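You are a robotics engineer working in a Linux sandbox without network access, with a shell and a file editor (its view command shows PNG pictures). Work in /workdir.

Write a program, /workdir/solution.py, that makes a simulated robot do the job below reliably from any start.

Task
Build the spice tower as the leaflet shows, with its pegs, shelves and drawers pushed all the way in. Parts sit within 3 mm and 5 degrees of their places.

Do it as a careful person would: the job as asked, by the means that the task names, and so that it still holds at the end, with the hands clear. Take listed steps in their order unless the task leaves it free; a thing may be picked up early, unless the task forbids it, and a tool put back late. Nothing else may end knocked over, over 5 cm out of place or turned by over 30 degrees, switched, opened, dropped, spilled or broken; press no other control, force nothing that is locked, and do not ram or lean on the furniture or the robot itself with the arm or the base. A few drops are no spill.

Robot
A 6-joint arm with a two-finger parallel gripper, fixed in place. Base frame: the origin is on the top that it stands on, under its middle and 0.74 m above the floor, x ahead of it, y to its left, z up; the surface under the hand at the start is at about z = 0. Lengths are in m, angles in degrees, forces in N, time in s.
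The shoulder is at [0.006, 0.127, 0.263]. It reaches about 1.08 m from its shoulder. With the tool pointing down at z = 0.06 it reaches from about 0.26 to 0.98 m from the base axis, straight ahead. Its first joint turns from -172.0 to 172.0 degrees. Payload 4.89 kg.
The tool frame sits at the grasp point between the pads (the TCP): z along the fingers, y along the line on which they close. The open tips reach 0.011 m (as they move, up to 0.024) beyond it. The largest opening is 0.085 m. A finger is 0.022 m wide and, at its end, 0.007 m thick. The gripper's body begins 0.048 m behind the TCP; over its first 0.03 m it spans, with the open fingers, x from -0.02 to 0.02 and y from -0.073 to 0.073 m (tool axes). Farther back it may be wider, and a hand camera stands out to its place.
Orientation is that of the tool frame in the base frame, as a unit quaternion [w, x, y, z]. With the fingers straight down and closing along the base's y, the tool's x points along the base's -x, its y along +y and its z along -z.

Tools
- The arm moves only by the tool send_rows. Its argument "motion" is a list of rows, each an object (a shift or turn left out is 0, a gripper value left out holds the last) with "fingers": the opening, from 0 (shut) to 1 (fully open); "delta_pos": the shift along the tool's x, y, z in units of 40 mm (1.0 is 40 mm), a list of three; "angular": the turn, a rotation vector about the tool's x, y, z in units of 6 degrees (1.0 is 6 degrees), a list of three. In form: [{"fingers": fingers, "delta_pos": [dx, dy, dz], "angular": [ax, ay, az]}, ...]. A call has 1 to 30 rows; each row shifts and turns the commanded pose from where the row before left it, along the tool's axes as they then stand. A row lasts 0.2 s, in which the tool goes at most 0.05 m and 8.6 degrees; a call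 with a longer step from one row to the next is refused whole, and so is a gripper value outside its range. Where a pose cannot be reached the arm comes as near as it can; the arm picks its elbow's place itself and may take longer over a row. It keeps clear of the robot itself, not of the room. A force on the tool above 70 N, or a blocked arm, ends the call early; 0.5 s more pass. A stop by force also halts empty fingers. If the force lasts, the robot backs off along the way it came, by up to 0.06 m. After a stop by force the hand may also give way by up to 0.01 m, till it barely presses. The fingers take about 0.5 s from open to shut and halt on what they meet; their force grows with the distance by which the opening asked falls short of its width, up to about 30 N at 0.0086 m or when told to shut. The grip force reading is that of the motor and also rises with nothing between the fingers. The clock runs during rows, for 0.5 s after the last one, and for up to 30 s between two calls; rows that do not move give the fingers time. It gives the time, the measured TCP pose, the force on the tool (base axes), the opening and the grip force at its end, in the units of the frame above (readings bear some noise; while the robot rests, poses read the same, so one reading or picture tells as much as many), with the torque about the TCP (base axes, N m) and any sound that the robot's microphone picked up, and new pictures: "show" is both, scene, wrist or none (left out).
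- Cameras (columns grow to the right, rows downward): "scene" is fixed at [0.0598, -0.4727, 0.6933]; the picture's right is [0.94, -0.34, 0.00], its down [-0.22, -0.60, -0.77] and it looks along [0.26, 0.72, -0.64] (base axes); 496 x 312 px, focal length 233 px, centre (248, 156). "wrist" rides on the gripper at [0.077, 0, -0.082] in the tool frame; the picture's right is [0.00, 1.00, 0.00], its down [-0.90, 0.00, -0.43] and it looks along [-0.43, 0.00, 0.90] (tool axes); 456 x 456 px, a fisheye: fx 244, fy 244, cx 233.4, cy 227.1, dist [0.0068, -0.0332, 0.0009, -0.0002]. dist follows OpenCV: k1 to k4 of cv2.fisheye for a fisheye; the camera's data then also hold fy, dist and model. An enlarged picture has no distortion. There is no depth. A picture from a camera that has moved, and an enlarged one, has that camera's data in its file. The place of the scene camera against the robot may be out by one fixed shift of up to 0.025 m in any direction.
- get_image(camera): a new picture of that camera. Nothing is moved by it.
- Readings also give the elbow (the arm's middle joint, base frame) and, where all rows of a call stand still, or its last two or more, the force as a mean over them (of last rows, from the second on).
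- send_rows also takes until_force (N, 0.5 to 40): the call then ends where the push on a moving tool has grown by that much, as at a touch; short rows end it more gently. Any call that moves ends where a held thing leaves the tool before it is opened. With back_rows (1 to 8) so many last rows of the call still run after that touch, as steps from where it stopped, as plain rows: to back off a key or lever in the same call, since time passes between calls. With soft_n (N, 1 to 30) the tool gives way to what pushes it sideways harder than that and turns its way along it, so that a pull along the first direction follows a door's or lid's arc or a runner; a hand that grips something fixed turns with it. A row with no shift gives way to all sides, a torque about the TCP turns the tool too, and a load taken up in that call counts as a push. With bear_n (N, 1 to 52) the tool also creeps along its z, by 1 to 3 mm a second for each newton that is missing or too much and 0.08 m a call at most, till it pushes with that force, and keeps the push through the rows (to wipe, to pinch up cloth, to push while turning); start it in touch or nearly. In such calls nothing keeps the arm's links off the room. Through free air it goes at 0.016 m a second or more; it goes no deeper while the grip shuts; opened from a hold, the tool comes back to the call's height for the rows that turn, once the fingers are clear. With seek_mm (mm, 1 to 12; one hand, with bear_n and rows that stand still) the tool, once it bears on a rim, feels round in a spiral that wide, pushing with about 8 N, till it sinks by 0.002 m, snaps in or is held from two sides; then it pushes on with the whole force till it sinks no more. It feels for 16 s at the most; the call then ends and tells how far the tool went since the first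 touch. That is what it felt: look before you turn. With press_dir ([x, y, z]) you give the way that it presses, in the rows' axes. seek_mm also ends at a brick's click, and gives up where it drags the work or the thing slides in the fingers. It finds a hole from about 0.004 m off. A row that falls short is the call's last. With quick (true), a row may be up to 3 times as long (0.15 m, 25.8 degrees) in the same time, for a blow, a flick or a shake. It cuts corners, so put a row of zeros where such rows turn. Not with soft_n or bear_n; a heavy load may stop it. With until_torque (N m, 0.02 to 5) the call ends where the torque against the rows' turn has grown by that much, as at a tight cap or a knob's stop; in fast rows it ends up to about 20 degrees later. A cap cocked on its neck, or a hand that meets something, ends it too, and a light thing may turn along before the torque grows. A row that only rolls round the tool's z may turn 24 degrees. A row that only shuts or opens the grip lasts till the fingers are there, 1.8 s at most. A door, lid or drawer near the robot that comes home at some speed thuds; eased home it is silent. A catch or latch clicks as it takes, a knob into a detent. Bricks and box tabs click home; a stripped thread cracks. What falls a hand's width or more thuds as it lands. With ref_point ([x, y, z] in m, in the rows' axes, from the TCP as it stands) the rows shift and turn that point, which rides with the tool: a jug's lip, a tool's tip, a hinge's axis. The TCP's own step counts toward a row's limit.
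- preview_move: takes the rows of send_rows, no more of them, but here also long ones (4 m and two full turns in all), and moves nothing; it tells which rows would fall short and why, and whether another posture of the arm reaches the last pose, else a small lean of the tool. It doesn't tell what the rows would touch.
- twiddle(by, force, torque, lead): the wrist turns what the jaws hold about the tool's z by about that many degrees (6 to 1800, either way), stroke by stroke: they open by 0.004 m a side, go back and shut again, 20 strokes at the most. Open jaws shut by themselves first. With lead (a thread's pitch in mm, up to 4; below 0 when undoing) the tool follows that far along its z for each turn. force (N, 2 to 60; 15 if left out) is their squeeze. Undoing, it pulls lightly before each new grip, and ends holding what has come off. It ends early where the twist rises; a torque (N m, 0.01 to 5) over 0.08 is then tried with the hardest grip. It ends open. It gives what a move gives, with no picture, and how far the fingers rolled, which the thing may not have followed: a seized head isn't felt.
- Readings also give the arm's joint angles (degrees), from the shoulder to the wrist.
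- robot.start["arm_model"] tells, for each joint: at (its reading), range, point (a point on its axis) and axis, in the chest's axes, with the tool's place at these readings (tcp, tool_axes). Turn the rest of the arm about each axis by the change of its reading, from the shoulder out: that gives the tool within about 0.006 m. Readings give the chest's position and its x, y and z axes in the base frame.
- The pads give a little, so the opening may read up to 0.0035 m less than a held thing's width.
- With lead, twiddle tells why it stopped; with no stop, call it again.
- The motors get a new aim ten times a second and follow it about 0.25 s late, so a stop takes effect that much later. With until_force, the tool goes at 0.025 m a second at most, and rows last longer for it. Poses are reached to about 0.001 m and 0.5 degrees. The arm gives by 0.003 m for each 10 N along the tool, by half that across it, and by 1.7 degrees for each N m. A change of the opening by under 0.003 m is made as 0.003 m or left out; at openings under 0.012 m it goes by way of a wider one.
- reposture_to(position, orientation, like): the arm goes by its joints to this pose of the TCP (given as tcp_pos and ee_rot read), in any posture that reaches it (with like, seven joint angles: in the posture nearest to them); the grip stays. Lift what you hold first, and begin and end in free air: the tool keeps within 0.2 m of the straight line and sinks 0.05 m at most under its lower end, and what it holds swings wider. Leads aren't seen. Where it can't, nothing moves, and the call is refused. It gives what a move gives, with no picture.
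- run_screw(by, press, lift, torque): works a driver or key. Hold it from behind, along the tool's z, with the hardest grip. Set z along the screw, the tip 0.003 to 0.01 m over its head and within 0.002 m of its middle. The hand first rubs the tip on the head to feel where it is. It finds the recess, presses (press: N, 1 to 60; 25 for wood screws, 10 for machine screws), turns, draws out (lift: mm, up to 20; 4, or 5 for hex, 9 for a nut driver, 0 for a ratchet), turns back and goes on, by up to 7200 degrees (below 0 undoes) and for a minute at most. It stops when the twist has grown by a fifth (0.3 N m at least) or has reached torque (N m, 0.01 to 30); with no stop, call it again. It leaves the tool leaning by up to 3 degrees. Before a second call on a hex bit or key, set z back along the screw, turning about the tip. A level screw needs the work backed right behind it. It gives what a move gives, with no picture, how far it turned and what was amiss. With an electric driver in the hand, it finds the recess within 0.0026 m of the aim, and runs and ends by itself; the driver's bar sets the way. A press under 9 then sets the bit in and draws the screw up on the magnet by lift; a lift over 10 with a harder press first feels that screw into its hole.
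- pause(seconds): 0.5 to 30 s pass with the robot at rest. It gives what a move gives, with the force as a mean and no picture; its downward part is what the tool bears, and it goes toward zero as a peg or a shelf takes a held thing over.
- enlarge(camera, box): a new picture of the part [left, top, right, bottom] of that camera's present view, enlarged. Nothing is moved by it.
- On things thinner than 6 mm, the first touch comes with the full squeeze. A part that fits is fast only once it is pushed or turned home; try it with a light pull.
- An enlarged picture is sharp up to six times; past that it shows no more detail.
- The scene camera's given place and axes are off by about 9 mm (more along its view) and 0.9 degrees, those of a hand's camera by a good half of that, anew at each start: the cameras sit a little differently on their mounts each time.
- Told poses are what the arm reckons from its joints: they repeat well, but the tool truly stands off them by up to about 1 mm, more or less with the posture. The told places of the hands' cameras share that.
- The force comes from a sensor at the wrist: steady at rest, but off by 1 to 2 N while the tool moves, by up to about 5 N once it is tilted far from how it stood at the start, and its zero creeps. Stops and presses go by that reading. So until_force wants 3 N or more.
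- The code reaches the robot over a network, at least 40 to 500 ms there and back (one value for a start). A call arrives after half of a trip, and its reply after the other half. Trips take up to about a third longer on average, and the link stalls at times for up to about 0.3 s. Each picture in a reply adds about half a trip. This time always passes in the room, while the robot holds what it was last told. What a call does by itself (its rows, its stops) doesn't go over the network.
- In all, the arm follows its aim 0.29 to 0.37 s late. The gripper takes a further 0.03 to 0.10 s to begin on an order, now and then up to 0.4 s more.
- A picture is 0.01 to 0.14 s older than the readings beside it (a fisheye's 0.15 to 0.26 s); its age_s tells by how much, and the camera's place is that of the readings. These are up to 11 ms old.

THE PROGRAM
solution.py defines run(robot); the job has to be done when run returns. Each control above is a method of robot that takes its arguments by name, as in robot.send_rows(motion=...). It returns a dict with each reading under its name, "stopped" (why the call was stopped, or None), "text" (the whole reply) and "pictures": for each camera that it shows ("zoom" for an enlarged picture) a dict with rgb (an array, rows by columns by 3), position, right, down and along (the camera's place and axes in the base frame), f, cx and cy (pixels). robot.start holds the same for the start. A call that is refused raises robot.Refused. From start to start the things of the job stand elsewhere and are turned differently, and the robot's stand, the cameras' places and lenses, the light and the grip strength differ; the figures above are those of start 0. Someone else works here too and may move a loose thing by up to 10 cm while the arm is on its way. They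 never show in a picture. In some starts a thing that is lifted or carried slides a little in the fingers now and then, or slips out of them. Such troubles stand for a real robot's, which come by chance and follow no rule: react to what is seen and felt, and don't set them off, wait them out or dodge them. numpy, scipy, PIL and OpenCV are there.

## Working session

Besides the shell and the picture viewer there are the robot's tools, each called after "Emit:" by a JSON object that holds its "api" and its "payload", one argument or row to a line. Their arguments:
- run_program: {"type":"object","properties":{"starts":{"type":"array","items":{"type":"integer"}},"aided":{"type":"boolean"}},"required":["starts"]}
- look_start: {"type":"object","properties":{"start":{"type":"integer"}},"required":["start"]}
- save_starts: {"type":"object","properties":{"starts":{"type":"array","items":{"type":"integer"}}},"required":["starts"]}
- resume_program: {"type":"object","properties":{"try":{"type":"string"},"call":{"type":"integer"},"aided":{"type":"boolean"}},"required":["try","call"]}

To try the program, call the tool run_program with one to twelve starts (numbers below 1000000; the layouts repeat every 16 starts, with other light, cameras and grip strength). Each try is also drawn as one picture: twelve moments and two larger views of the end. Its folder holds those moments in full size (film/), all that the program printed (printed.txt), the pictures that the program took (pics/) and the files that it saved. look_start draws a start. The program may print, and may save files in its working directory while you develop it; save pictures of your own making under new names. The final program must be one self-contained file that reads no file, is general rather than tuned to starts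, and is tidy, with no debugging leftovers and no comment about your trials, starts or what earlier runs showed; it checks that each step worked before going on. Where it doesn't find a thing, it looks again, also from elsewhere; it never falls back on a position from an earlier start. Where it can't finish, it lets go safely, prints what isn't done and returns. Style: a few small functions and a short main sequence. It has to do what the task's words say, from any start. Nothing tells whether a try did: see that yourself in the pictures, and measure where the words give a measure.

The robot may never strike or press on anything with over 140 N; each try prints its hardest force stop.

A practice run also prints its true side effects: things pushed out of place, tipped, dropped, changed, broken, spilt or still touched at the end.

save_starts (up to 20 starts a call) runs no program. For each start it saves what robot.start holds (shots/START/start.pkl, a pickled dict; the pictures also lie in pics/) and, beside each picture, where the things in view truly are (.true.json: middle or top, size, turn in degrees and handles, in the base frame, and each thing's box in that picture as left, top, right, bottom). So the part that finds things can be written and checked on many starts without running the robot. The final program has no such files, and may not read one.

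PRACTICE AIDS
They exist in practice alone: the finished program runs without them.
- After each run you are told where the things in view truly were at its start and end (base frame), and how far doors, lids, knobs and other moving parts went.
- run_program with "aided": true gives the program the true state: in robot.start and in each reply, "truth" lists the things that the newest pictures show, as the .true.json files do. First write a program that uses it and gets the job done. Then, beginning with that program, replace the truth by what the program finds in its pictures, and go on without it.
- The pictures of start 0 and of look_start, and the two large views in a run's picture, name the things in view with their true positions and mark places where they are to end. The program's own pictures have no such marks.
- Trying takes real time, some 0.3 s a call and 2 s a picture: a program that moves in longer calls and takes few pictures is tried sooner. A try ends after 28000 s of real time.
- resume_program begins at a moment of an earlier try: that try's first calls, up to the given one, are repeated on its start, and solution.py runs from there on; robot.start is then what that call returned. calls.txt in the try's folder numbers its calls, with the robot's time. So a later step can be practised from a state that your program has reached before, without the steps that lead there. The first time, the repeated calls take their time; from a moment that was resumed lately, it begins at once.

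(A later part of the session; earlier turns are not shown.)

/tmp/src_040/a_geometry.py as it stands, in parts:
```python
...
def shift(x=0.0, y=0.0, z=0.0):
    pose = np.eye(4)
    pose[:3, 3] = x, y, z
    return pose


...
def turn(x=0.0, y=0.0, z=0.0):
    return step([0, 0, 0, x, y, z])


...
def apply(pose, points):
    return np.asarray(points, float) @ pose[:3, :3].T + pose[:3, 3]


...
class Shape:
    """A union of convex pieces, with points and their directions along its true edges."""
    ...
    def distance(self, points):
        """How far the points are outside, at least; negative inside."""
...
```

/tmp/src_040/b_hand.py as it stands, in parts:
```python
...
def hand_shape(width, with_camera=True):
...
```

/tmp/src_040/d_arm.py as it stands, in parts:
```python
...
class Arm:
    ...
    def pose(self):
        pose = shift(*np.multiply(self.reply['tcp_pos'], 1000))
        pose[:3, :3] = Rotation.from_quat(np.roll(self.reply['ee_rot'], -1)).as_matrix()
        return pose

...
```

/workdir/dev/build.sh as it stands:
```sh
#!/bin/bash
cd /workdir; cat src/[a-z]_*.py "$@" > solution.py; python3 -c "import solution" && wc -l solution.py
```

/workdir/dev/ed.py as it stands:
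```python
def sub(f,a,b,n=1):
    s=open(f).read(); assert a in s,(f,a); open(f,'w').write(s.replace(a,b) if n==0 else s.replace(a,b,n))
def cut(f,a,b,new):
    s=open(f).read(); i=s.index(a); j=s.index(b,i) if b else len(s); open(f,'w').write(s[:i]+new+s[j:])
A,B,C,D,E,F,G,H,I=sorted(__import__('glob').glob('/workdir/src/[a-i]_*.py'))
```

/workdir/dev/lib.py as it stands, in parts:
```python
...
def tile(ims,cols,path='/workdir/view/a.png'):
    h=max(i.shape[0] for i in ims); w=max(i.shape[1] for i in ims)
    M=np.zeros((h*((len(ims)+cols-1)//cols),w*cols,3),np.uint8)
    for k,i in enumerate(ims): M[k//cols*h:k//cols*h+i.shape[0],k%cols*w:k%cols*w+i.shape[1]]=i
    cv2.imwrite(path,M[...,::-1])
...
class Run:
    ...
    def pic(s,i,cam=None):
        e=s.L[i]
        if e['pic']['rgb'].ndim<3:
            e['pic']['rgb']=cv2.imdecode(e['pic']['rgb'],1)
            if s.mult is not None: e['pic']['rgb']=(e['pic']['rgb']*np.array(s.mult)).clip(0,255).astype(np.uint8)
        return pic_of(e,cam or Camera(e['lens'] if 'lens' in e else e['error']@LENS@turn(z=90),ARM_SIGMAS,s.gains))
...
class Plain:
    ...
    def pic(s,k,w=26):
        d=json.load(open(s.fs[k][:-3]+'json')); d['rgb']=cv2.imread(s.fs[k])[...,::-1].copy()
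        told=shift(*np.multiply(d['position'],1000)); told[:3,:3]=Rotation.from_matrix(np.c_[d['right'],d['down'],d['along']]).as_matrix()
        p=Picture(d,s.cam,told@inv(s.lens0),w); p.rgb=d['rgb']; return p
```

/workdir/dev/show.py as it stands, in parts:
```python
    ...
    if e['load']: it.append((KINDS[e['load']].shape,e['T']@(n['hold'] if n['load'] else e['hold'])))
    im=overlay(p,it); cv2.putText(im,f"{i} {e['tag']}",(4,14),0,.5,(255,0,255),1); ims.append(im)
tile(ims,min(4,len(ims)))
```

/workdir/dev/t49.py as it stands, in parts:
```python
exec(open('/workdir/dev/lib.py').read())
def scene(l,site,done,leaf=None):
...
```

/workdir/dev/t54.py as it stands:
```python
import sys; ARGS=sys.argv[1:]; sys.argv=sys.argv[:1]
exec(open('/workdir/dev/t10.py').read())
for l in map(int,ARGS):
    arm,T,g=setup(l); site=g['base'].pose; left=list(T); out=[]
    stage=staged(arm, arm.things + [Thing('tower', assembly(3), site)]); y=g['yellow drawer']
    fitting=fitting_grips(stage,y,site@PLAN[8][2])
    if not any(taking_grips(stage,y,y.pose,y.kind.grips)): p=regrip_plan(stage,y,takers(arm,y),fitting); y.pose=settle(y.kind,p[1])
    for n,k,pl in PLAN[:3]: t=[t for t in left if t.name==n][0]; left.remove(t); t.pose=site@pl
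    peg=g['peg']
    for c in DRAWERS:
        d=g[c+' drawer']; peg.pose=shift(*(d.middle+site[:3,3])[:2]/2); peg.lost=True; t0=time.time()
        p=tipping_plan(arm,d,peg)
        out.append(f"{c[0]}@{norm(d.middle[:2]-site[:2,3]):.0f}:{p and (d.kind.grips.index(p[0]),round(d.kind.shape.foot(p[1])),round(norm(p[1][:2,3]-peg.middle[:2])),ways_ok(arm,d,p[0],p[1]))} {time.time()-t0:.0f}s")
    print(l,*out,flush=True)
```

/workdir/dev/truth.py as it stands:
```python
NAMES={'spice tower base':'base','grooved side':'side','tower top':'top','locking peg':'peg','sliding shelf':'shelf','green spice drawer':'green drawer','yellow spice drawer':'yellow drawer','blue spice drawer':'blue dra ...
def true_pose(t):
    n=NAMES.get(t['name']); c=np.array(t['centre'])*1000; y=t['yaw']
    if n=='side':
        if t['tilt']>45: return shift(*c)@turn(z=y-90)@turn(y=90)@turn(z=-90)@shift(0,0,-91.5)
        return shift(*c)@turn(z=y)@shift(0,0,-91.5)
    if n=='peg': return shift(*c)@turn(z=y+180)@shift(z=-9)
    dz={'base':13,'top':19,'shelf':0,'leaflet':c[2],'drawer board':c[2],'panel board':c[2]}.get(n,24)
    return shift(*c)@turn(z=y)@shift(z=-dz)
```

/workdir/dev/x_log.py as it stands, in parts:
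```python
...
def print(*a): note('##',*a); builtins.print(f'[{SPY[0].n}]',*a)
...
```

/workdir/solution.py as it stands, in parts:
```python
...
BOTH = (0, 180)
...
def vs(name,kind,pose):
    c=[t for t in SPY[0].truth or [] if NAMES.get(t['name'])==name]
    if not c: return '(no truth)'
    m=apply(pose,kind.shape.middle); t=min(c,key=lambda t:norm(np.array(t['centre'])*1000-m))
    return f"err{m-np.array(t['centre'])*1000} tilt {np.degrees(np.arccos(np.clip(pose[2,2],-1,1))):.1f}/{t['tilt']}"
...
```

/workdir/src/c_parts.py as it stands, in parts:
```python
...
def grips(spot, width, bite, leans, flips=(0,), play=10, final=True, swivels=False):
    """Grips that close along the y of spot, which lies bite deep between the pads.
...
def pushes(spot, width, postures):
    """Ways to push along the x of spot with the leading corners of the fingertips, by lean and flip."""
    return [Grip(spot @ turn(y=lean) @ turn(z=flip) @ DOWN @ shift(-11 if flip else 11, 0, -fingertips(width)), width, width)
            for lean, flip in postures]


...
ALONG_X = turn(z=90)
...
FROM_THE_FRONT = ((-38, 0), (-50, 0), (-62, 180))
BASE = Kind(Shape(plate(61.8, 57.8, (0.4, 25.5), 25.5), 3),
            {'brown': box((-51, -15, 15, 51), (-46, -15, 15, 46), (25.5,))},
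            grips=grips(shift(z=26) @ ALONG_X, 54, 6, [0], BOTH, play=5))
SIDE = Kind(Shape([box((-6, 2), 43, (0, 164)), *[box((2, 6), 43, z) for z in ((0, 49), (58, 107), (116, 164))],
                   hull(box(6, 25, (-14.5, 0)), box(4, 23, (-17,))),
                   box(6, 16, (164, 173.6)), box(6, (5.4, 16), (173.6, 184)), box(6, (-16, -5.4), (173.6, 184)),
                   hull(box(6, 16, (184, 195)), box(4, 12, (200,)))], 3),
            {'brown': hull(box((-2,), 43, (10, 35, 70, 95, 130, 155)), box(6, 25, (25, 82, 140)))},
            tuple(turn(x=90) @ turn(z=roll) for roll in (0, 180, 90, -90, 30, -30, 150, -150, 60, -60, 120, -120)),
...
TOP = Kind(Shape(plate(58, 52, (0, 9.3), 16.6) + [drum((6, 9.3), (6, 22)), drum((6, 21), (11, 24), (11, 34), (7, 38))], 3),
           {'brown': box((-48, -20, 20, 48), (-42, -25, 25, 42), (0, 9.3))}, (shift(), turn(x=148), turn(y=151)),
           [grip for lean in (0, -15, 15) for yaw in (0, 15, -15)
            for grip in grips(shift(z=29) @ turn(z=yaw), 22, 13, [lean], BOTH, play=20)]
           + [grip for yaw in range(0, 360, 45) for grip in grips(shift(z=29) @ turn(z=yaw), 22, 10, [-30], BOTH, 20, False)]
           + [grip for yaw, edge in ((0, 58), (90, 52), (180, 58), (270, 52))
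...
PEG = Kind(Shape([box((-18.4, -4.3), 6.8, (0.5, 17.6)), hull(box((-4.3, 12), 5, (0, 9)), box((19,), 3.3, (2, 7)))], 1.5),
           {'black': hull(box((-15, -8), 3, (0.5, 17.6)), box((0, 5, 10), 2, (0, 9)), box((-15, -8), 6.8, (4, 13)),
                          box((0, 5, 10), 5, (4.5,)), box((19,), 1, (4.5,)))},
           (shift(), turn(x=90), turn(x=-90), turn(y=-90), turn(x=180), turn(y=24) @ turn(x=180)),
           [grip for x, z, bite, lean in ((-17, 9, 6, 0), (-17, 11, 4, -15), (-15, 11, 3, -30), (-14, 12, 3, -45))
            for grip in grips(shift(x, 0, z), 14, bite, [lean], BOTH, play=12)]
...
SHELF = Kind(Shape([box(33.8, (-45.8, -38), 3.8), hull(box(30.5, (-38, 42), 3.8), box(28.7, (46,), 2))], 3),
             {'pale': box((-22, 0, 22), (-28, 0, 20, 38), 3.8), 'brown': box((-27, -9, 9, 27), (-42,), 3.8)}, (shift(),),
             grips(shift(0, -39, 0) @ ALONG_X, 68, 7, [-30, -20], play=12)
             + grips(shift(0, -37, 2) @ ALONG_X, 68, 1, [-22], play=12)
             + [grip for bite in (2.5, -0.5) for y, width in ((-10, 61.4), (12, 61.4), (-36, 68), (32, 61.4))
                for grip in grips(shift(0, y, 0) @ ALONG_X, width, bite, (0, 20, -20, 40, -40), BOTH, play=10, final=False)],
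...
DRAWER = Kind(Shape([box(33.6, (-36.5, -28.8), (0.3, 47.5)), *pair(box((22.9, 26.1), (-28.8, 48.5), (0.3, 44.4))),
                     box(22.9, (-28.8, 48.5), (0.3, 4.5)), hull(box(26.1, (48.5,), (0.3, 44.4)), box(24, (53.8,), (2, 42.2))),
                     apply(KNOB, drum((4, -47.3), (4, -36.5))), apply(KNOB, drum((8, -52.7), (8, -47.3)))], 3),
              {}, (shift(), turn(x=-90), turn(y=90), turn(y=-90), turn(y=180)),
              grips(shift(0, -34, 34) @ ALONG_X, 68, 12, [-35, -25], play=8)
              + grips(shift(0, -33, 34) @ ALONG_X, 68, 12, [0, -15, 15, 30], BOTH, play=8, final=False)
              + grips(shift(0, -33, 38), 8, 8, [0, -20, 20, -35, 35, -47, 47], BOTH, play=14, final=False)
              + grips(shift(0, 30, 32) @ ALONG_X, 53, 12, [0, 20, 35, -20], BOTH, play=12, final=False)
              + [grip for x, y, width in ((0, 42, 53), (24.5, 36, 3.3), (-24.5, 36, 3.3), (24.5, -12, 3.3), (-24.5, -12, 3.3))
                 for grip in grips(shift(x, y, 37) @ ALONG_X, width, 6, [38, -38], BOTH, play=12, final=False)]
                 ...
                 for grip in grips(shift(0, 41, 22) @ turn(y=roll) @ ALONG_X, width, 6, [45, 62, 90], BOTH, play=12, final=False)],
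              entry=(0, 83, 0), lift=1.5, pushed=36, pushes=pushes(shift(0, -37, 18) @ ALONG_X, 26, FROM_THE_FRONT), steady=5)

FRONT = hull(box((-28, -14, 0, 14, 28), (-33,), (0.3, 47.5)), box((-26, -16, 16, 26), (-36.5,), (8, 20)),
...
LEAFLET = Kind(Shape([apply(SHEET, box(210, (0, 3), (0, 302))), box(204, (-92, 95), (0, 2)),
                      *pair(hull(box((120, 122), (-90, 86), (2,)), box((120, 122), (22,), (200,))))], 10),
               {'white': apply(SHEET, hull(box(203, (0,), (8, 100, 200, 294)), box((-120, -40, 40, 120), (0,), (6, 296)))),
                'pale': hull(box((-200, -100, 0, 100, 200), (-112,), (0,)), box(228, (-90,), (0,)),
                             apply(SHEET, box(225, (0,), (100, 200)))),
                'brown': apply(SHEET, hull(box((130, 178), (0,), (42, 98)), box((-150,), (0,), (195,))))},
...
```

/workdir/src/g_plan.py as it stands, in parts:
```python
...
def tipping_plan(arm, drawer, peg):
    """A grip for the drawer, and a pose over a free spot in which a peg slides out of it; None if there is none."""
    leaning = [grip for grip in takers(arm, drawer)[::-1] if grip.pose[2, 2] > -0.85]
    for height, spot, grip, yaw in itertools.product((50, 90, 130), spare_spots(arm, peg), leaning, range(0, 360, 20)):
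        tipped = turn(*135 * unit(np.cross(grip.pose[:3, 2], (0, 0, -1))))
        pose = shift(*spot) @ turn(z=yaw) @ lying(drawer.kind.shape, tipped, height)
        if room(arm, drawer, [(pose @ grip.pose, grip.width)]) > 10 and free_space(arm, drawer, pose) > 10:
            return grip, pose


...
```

```bash
cd /workdir && cat > dev/t56.py <<'E'
exec(open('/workdir/dev/lib.py').read())
R=Run('043_start89'); ims=[]
for i in (2,47,48,54,59,68,77,99,108,109,155,156,167,168,289,290):
    e=R.L[i]; rgb=R.pic(i).rgb; im=cv2.resize(rgb,(380,380)); cv2.putText(im,f"{i} {e['tag']}",(4,16),0,.55,(255,0,0),2); ims.append(im)
tile(ims,4)
for i in (2,48,60,112,156,167,291): print(i,[(n,p[:3,3].round(),p[2,:3].round(1),l) for n,p,l in R.L[i]['things'] if n=='peg'])
E
python3 dev/t56.py; sed -n '363,367p;463,467p' runs/043_start89/calls.txt | cut -c1-300
```

```text
2 [('peg', array([ 515., -626.,    7.]), array([-0., -0.,  1.]), np.False_), ('peg', array([ 499., -122.,    8.]), array([ 0., -0.,  1.]), False)]
48 [('peg', array([ 508., -289.,    0.]), array([-0.,  0.,  1.]), True), ('peg', array([ 499., -122.,    8.]), array([ 0., -0.,  1.]), True)]
60 [('peg', array([ 508., -289.,    0.]), array([-0.,  0.,  1.]), True), ('peg', array([ 500., -121.,    8.]), array([-0., -0.,  1.]), np.False_)]
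112 [('peg', array([ 508., -289.,    0.]), array([-0.,  0.,  1.]), True), ('peg', array([ 500., -121.,    8.]), array([-0., -0.,  1.]), np.False_)]
156 [('peg', array([ 419., -160.,   22.]), array([ 0.1, -1. , -0.2]), False), ('peg', array([ 500., -121.,    8.]), array([-0., -0.,  1.]), np.False_)]
167 [('peg', array([ 419., -160.,   22.]), array([ 0.1, -1. , -0.2]), True), ('peg', array([ 453., -448.,  199.]), array([-0.,  0.,  1.]), np.False_)]
291 [('peg', array([ 517., -117.,   25.]), array([ 0.,  0., -1.]), False), ('peg', array([ 452., -448.,  200.]), array([0., 0., 1.]), np.False_)]
363 917.7 s enlarge
364 919.5 s send_rows
365 921.0 s send_rows
366 921.9 s send_rows
367 924.1 s send_rows
463 1125.5 s enlarge
464 1127.3 s send_rows
465 1128.8 s send_rows
466 1129.8 s send_rows
467 1132.0 s send_rows
```

View /workdir/view/a.png

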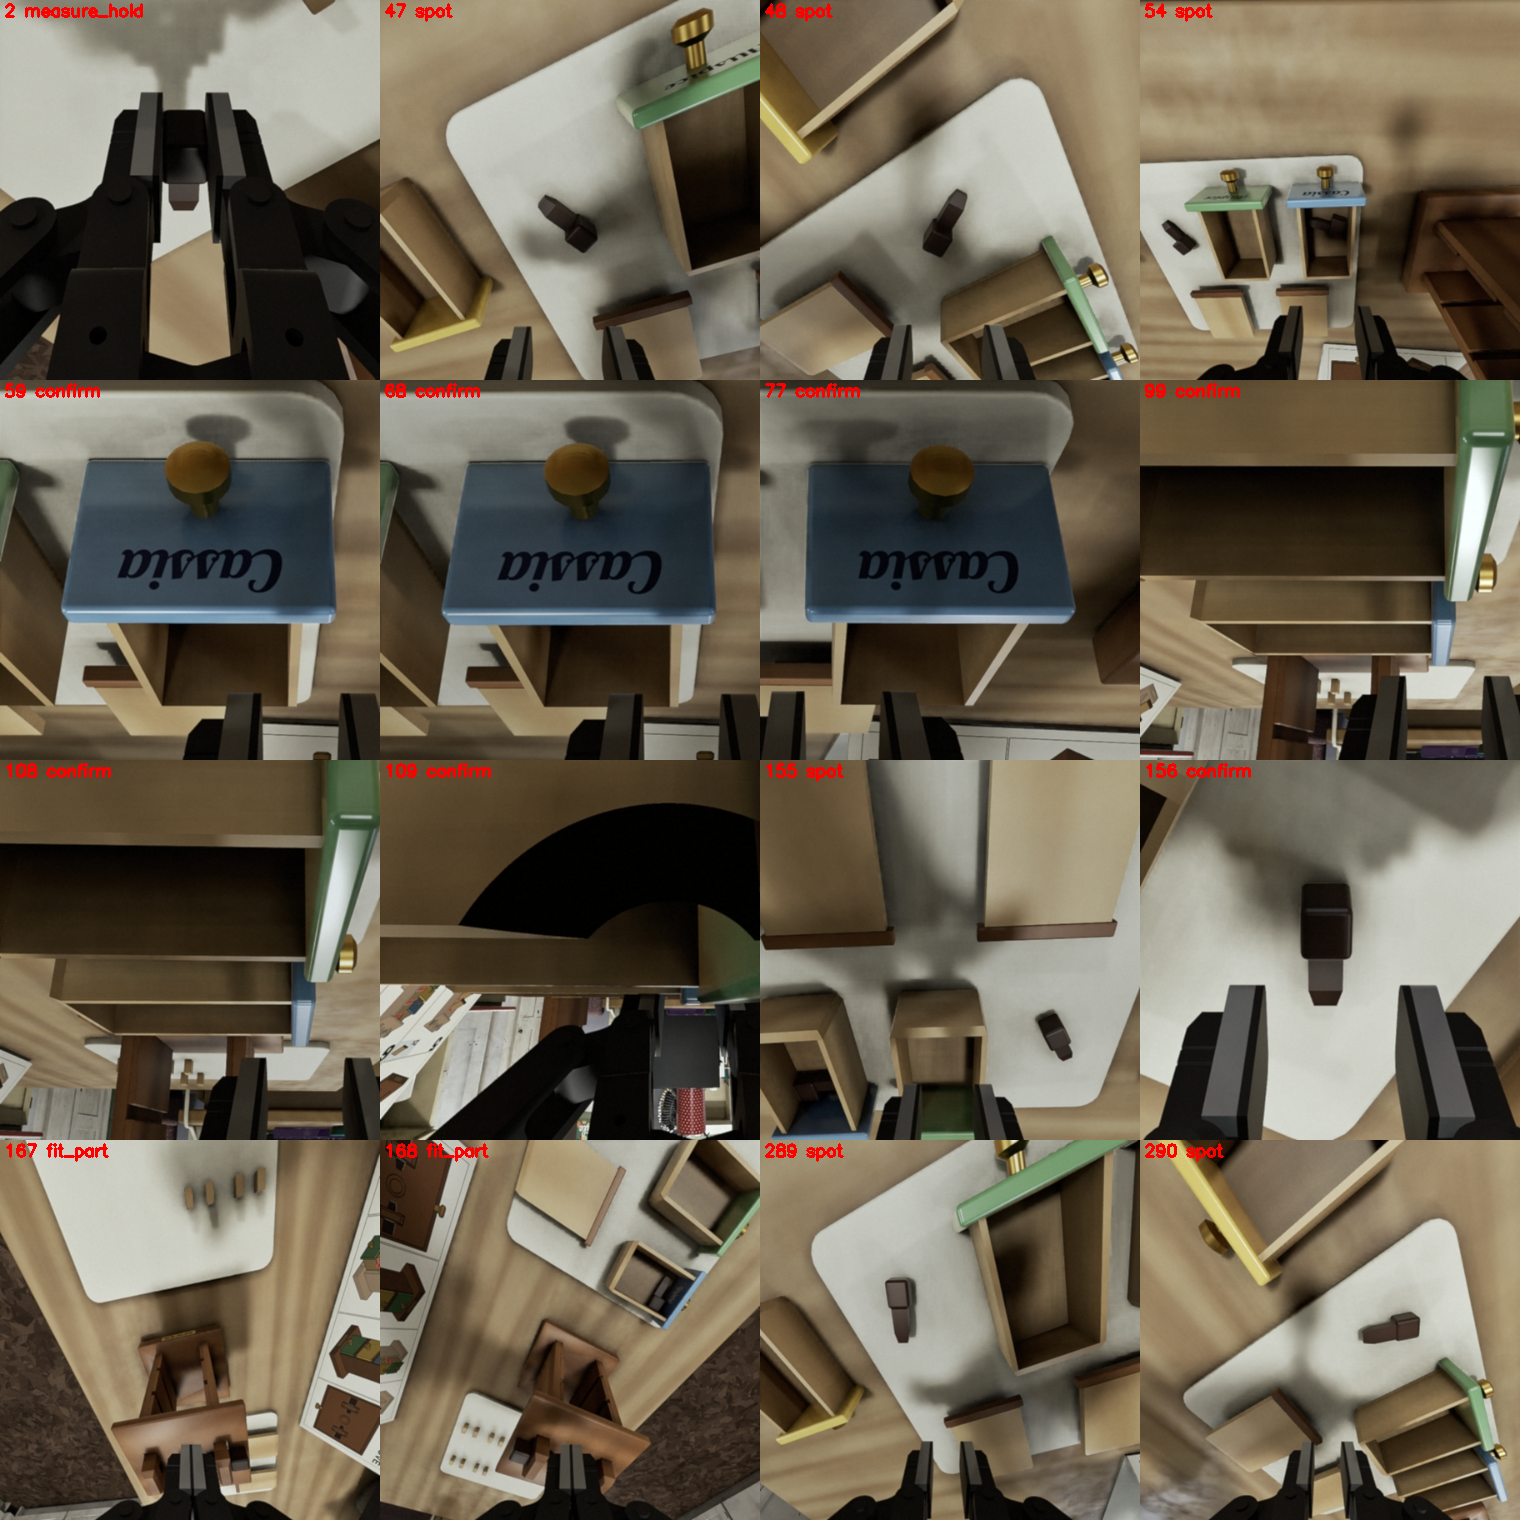

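```bash
cd /workdir && cat > dev/t57.py <<'E'
exec(open('/workdir/dev/lib.py').read())
for name,K in (('base',BASE),('side',SIDE),('top',TOP),('peg',PEG),('shelf',SHELF),('drawer',DRAWER),('leaflet',LEAFLET)):
    S=Shape(K.shape.pieces,1 if K is not LEAFLET else 5); out=[]
    for k,g in enumerate(K.grips):
        H=hand_shape(round(g.opening)); gap=min(min(H.distance(apply(inv(g.pose@shift(z=-b)),S.points)).min(),S.distance(apply(g.pose@shift(z=-b),H.points)).min()) for b in range(0,60,4))
        if gap<2.4: out.append(f'{k}:{gap:.1f}')
    print(name,len(K.grips),*out)
E
python3 dev/t57.py
```

```text
base 2 0:1.5 1:1.5
side 54 50:1.7 51:1.7 52:1.7 53:1.7
top 58
peg 248
shelf 83
drawer 116 20:-0.1 21:-0.1 22:-0.1 23:-0.1 36:-3.4 37:-3.4 38:0.1 39:0.1 40:-3.4 41:-3.4 42:0.1 43:0.1 46:-3.0 47:-3.0 50:-3.0 51:-3.0
leaflet 6
```

```bash
cd /workdir && python3 - <<'E'
exec(open('dev/ed.py').read())
sub(C,"grips(shift(0, -33, 38), 8, 8, [0, -20","grips(shift(0, -33, 41), 8, 10, [0, -20")
sub(C,"((0, 42, 53), (24.5, 36, 3.3), (-24.5, 36, 3.3), (24.5, -12, 3.3), (-24.5, -12, 3.3))","((0, 42, 53), (24.5, 24, 3.3), (-24.5, 24, 3.3), (24.5, -2, 3.3), (-24.5, -2, 3.3))")
sub(G,"turn(*135 *","turn(*147 *")
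sub(G,"itertools.product((50, 90, 130), spare","itertools.product((70, 120, 170), spare")
E
python3 dev/t57.py | grep drawer; (python3 dev/t54.py 0 2 3 4 6 7 > /tmp/o1.txt 2>&1 &); python3 dev/t54.py 8 9 10 12 13 15 2>&1 | cut -c1-200; sleep 10; cat /tmp/o1.txt
(timeout 300 python3 dev/t10.py 0 0 0 2 3 4 > /tmp/o1.txt 2>&1 &); timeout 300 python3 dev/t10.py 0 0 6 7 15 14; sleep 10; cat /tmp/o1.txt
```

```text
drawer 116 20:2.1 21:2.1 22:2.1 23:2.1
L150 8 g@260:(37, 128, 436, '') 3s y@397:(41, 128, 431, '') 3s b@177:(23, 120, 286, '') 2s
L0 9 g@247:(38, 170, 172, '') 5s y@428:(22, 128, 94, '') 3s b@161:(23, 128, 230, '') 3s
L0 10 g@264:(33, 120, 255, '') 4s y@443:(53, 120, 258, '') 4s b@184:(23, 120, 280, '') 4s
L170 12 g@245:(37, 128, 361, '') 7s y@408:(37, 128, 443, '!from') 6s b@158:(23, 120, 163, '') 2s
L90 13 g@243:(37, 128, 406, '') 4s y@405:None 0s b@155:(51, 170, 185, '') 5s
L0 15 g@286:(17, 170, 438, '') 3s y@385:(41, 170, 209, '') 3s b@224:None 0s
L0 0 g@262:None 1s y@413:(42, 170, 240, '') 2s b@179:None 0s
L0 2 g@272:(33, 120, 99, '') 2s y@421:(37, 128, 541, '') 2s b@187:(39, 170, 83, '') 2s
L0 3 g@265:(93, 128, 437, '') 6s y@155:(20, 120, 313, '') 3s b@181:None 1s
L0 4 g@267:None 0s y@425:None 0s b@185:None 0s
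L0 6 g@283:None 0s y@428:None 1s b@209:None 0s
L90 7 g@265:(37, 128, 433, '') 2s y@370:(47, 170, 443, '') 2s b@179:(51, 170, 349, '') 3s
L0 6 e-pe12 si:G0 si:G2 to:G0 pe:G0 pe:G0 sh:G1 sh:G1 gr:r2G0 ye:G0 bl:r2G1 45
L90 7 e-pe12 si:G0 si:G6 to:G0 pe:G0 pe:G0 sh:G1 sh:G1 gr:r2G0 ye:r14G0 bl:G1 44
L0 15 e-pe34 si:G0 si:G0 to:G0 pe:G0 pe:G0 sh:G1 sh:G1 gr:r2G0 ye:r6G0 bl:r2G1 44
L110 14 e-pe174 si:G0 si:G6 to:G0 pe:G0 pe:G0 sh:G1 sh:r13G2 gr:r2G0 ye:r2G1 bl:G1 48
L0 0 e-pe43 e-pe12 si:G0 si:G6 to:G0 pe:G0 pe:G0 sh:G1 sh:G1 gr:r2G0 ye:G1 bl:r2G0 53
L0 2 e-pe82 si:G0 si:G2 to:G0 pe:G0 pe:G0 sh:G1 sh:G1 gr:r2G0 ye:r26G0 bl:G1 40
L0 3 e-pe43 e-ye16 si:G0 si:G2 to:G0 pe:G0 pe:G0 sh:G1 sh:G1 gr:r2G1 ye:G1 bl:G1 44
L0 4 e-pe12 si:G0 si:G6 to:G0 pe:G0 pe:G0 sh:G1 sh:G1 gr:r2G0 ye:r8G0 bl:r2G1 49
```

```bash
cd /workdir && python3 - <<'E'
exec(open('dev/ed.py').read())
sub(G,"turn(*147 *","turn(*142 *")
sub(G,"itertools.product((70, 120, 170), spare","itertools.product(range(60, 181, 40), spare")
E
grep -v "spot.*False" runs/043_start89/log.txt | sed 's/  */ /g; s/(no truth)//' | cut -c1-190 | tail -32 | grep -v "tower \|confirm"; dev/build.sh; awk 'length>130{print FILENAME": "FNR": "length}' solution.py; python3 -m pyflakes solution.py 2>&1 | head; diff /tmp/final_040.py solution.py | grep -c '^[<>]'; cp solution.py /tmp/final_044.py; rm -rf /tmp/src_044; cp -r src /tmp/src_044
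```

```text
[939 p298 t2506] take peg 183
[944 p299 t2524] ease -0.41 off [ 0.2 0.1 0.2 0.2 0.1 -0. ] F [ 0.6 0.4 -0.6]
[948 p301 t2527] hold [28.43, 28.43, 28.43, 28.43, 28.43] [-0.1 -0.1 -0.1 -0. -0. -0. ] 
[948 p301 t2527] lay_down
[950 p302 t2534] hold [26.44, 20.44, 19.43, 19.43, 18.43] [-0.1 -0.1 -0.1 -0. 0. -0. ] 
[954 p302 t2541] ease 0.28 off [-0. -0.1 -0.2 -0.1 -0.1 0.1] F [ 0.9 0.2 -0.1] [0.1 0.5 0.3] [ 0.3 0.3 -0.2]
[956 p302 t2545] done w 23.70
[960 p304 t2551] spot peg True [0.51] [ 535. -687. 11.] 
[960 p304 t2551] take peg 0
[965 p305 t2566] ease -0.53 off [ 0. 0.2 0.3 -0. 0. 0. ] F [ 0.3 0.9 -0.9]
[969 p307 t2569] hold [41.23, 41.23, 41.23, 41.23, 41.23] [-0. 0. 0. -0. 0. -0.] 
[969 p307 t2569] insert
[973 p309 t2583] hold [35.23, 35.23, 35.23, 37.23, 37.23] [-0.1 0.1 0. -0. -0. -0. ] 
[975 p310 t2586] hold [36.23, 36.23, 36.23, 36.23, 35.23] [-0.1 0.1 -0. -0. -0. -0. ] 
[986 p311 t2604] touch -0.41 F0 0.80 3.8:0.0 2.9:0.0 2.8:-0.2 1.8:0.3 0.6:-0.1 0.9:0.1 -0.4:-0.1 -0.4:0.1 -0.4:2.7
[992 p311 t2616] ease 0.50 off [ 0.3 0. 0.1 -0. -0.1 0.1] F [0.5 0. 1. ] [0.8 0.4 0.3] [0.1 0.1 0.5] [0.3 0.1 0.6]
[993 p312 t2616] sway 0.42 [35.2]
[996 p312 t2621] done w 25.50
[996 p312 t2621] push_home
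[1005 p313 t2637] ease -0.15 off [-0.1 0.2 0. 0. -0. -0. ] F [-0.6 -0.3 0.8] [-0. -0.4 1.5] [-0. -0.5 1.4] [-0.2 -0.1 1.3] [-0.8 0.2 0.7]
[1007 p313 t2641] done w 0.00
[1011 p315 t2648] inspect peg [47.45, 47.45] [-0.9 -0.2 -0.1 0.1 -0.2 -0.2] 
[1011 p315 t2648] END cpu 742.00
2014 solution.py
solution.py: 368: 131
python3.13: No module named pyflakes
91
```

```bash
cd /workdir && sed -n 368p solution.py && python3 - <<'E'
exec(open('dev/ed.py').read())
sub(C,"""              entry=(0, 83, 0), lift=1.5, pushed=36, pushes=pushes(shift(0, -37, 18) @ ALONG_X, 26, FROM_THE_FRONT), steady=5)""",
"""              entry=(0, 83, 0), lift=1.5, pushed=36, pushes=pushes(shift(0, -37, 18) @ ALONG_X, 26, FROM_THE_FRONT),
              steady=5)""") if 0 else None
E
grep -n "for grip in grips(shift(0, 41, 22)" src/c_parts.py
```

```text
                 for grip in grips(shift(0, 41, 22) @ turn(y=roll) @ ALONG_X, width, 6, [45, 62, 90], BOTH, play=12, final=False)],
134:                 for grip in grips(shift(0, 41, 22) @ turn(y=roll) @ ALONG_X, width, 6, [45, 62, 90], BOTH, play=12, final=False)],
```

```bash
cd /workdir && python3 - <<'E'
exec(open('dev/ed.py').read())
sub(C,"""ALONG_X, width, 6, [45, 62, 90], BOTH, play=12, final=False)],""","""ALONG_X, width, 6,
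                                   [45, 62, 90], BOTH, play=12, final=False)],""")
E
dev/build.sh; awk 'length>130{print FILENAME": "FNR": "length}' solution.py; cp solution.py /tmp/final_044.py; rm -rf /tmp/src_044; cp -r src /tmp/src_044
```

```text
2015 solution.py
```

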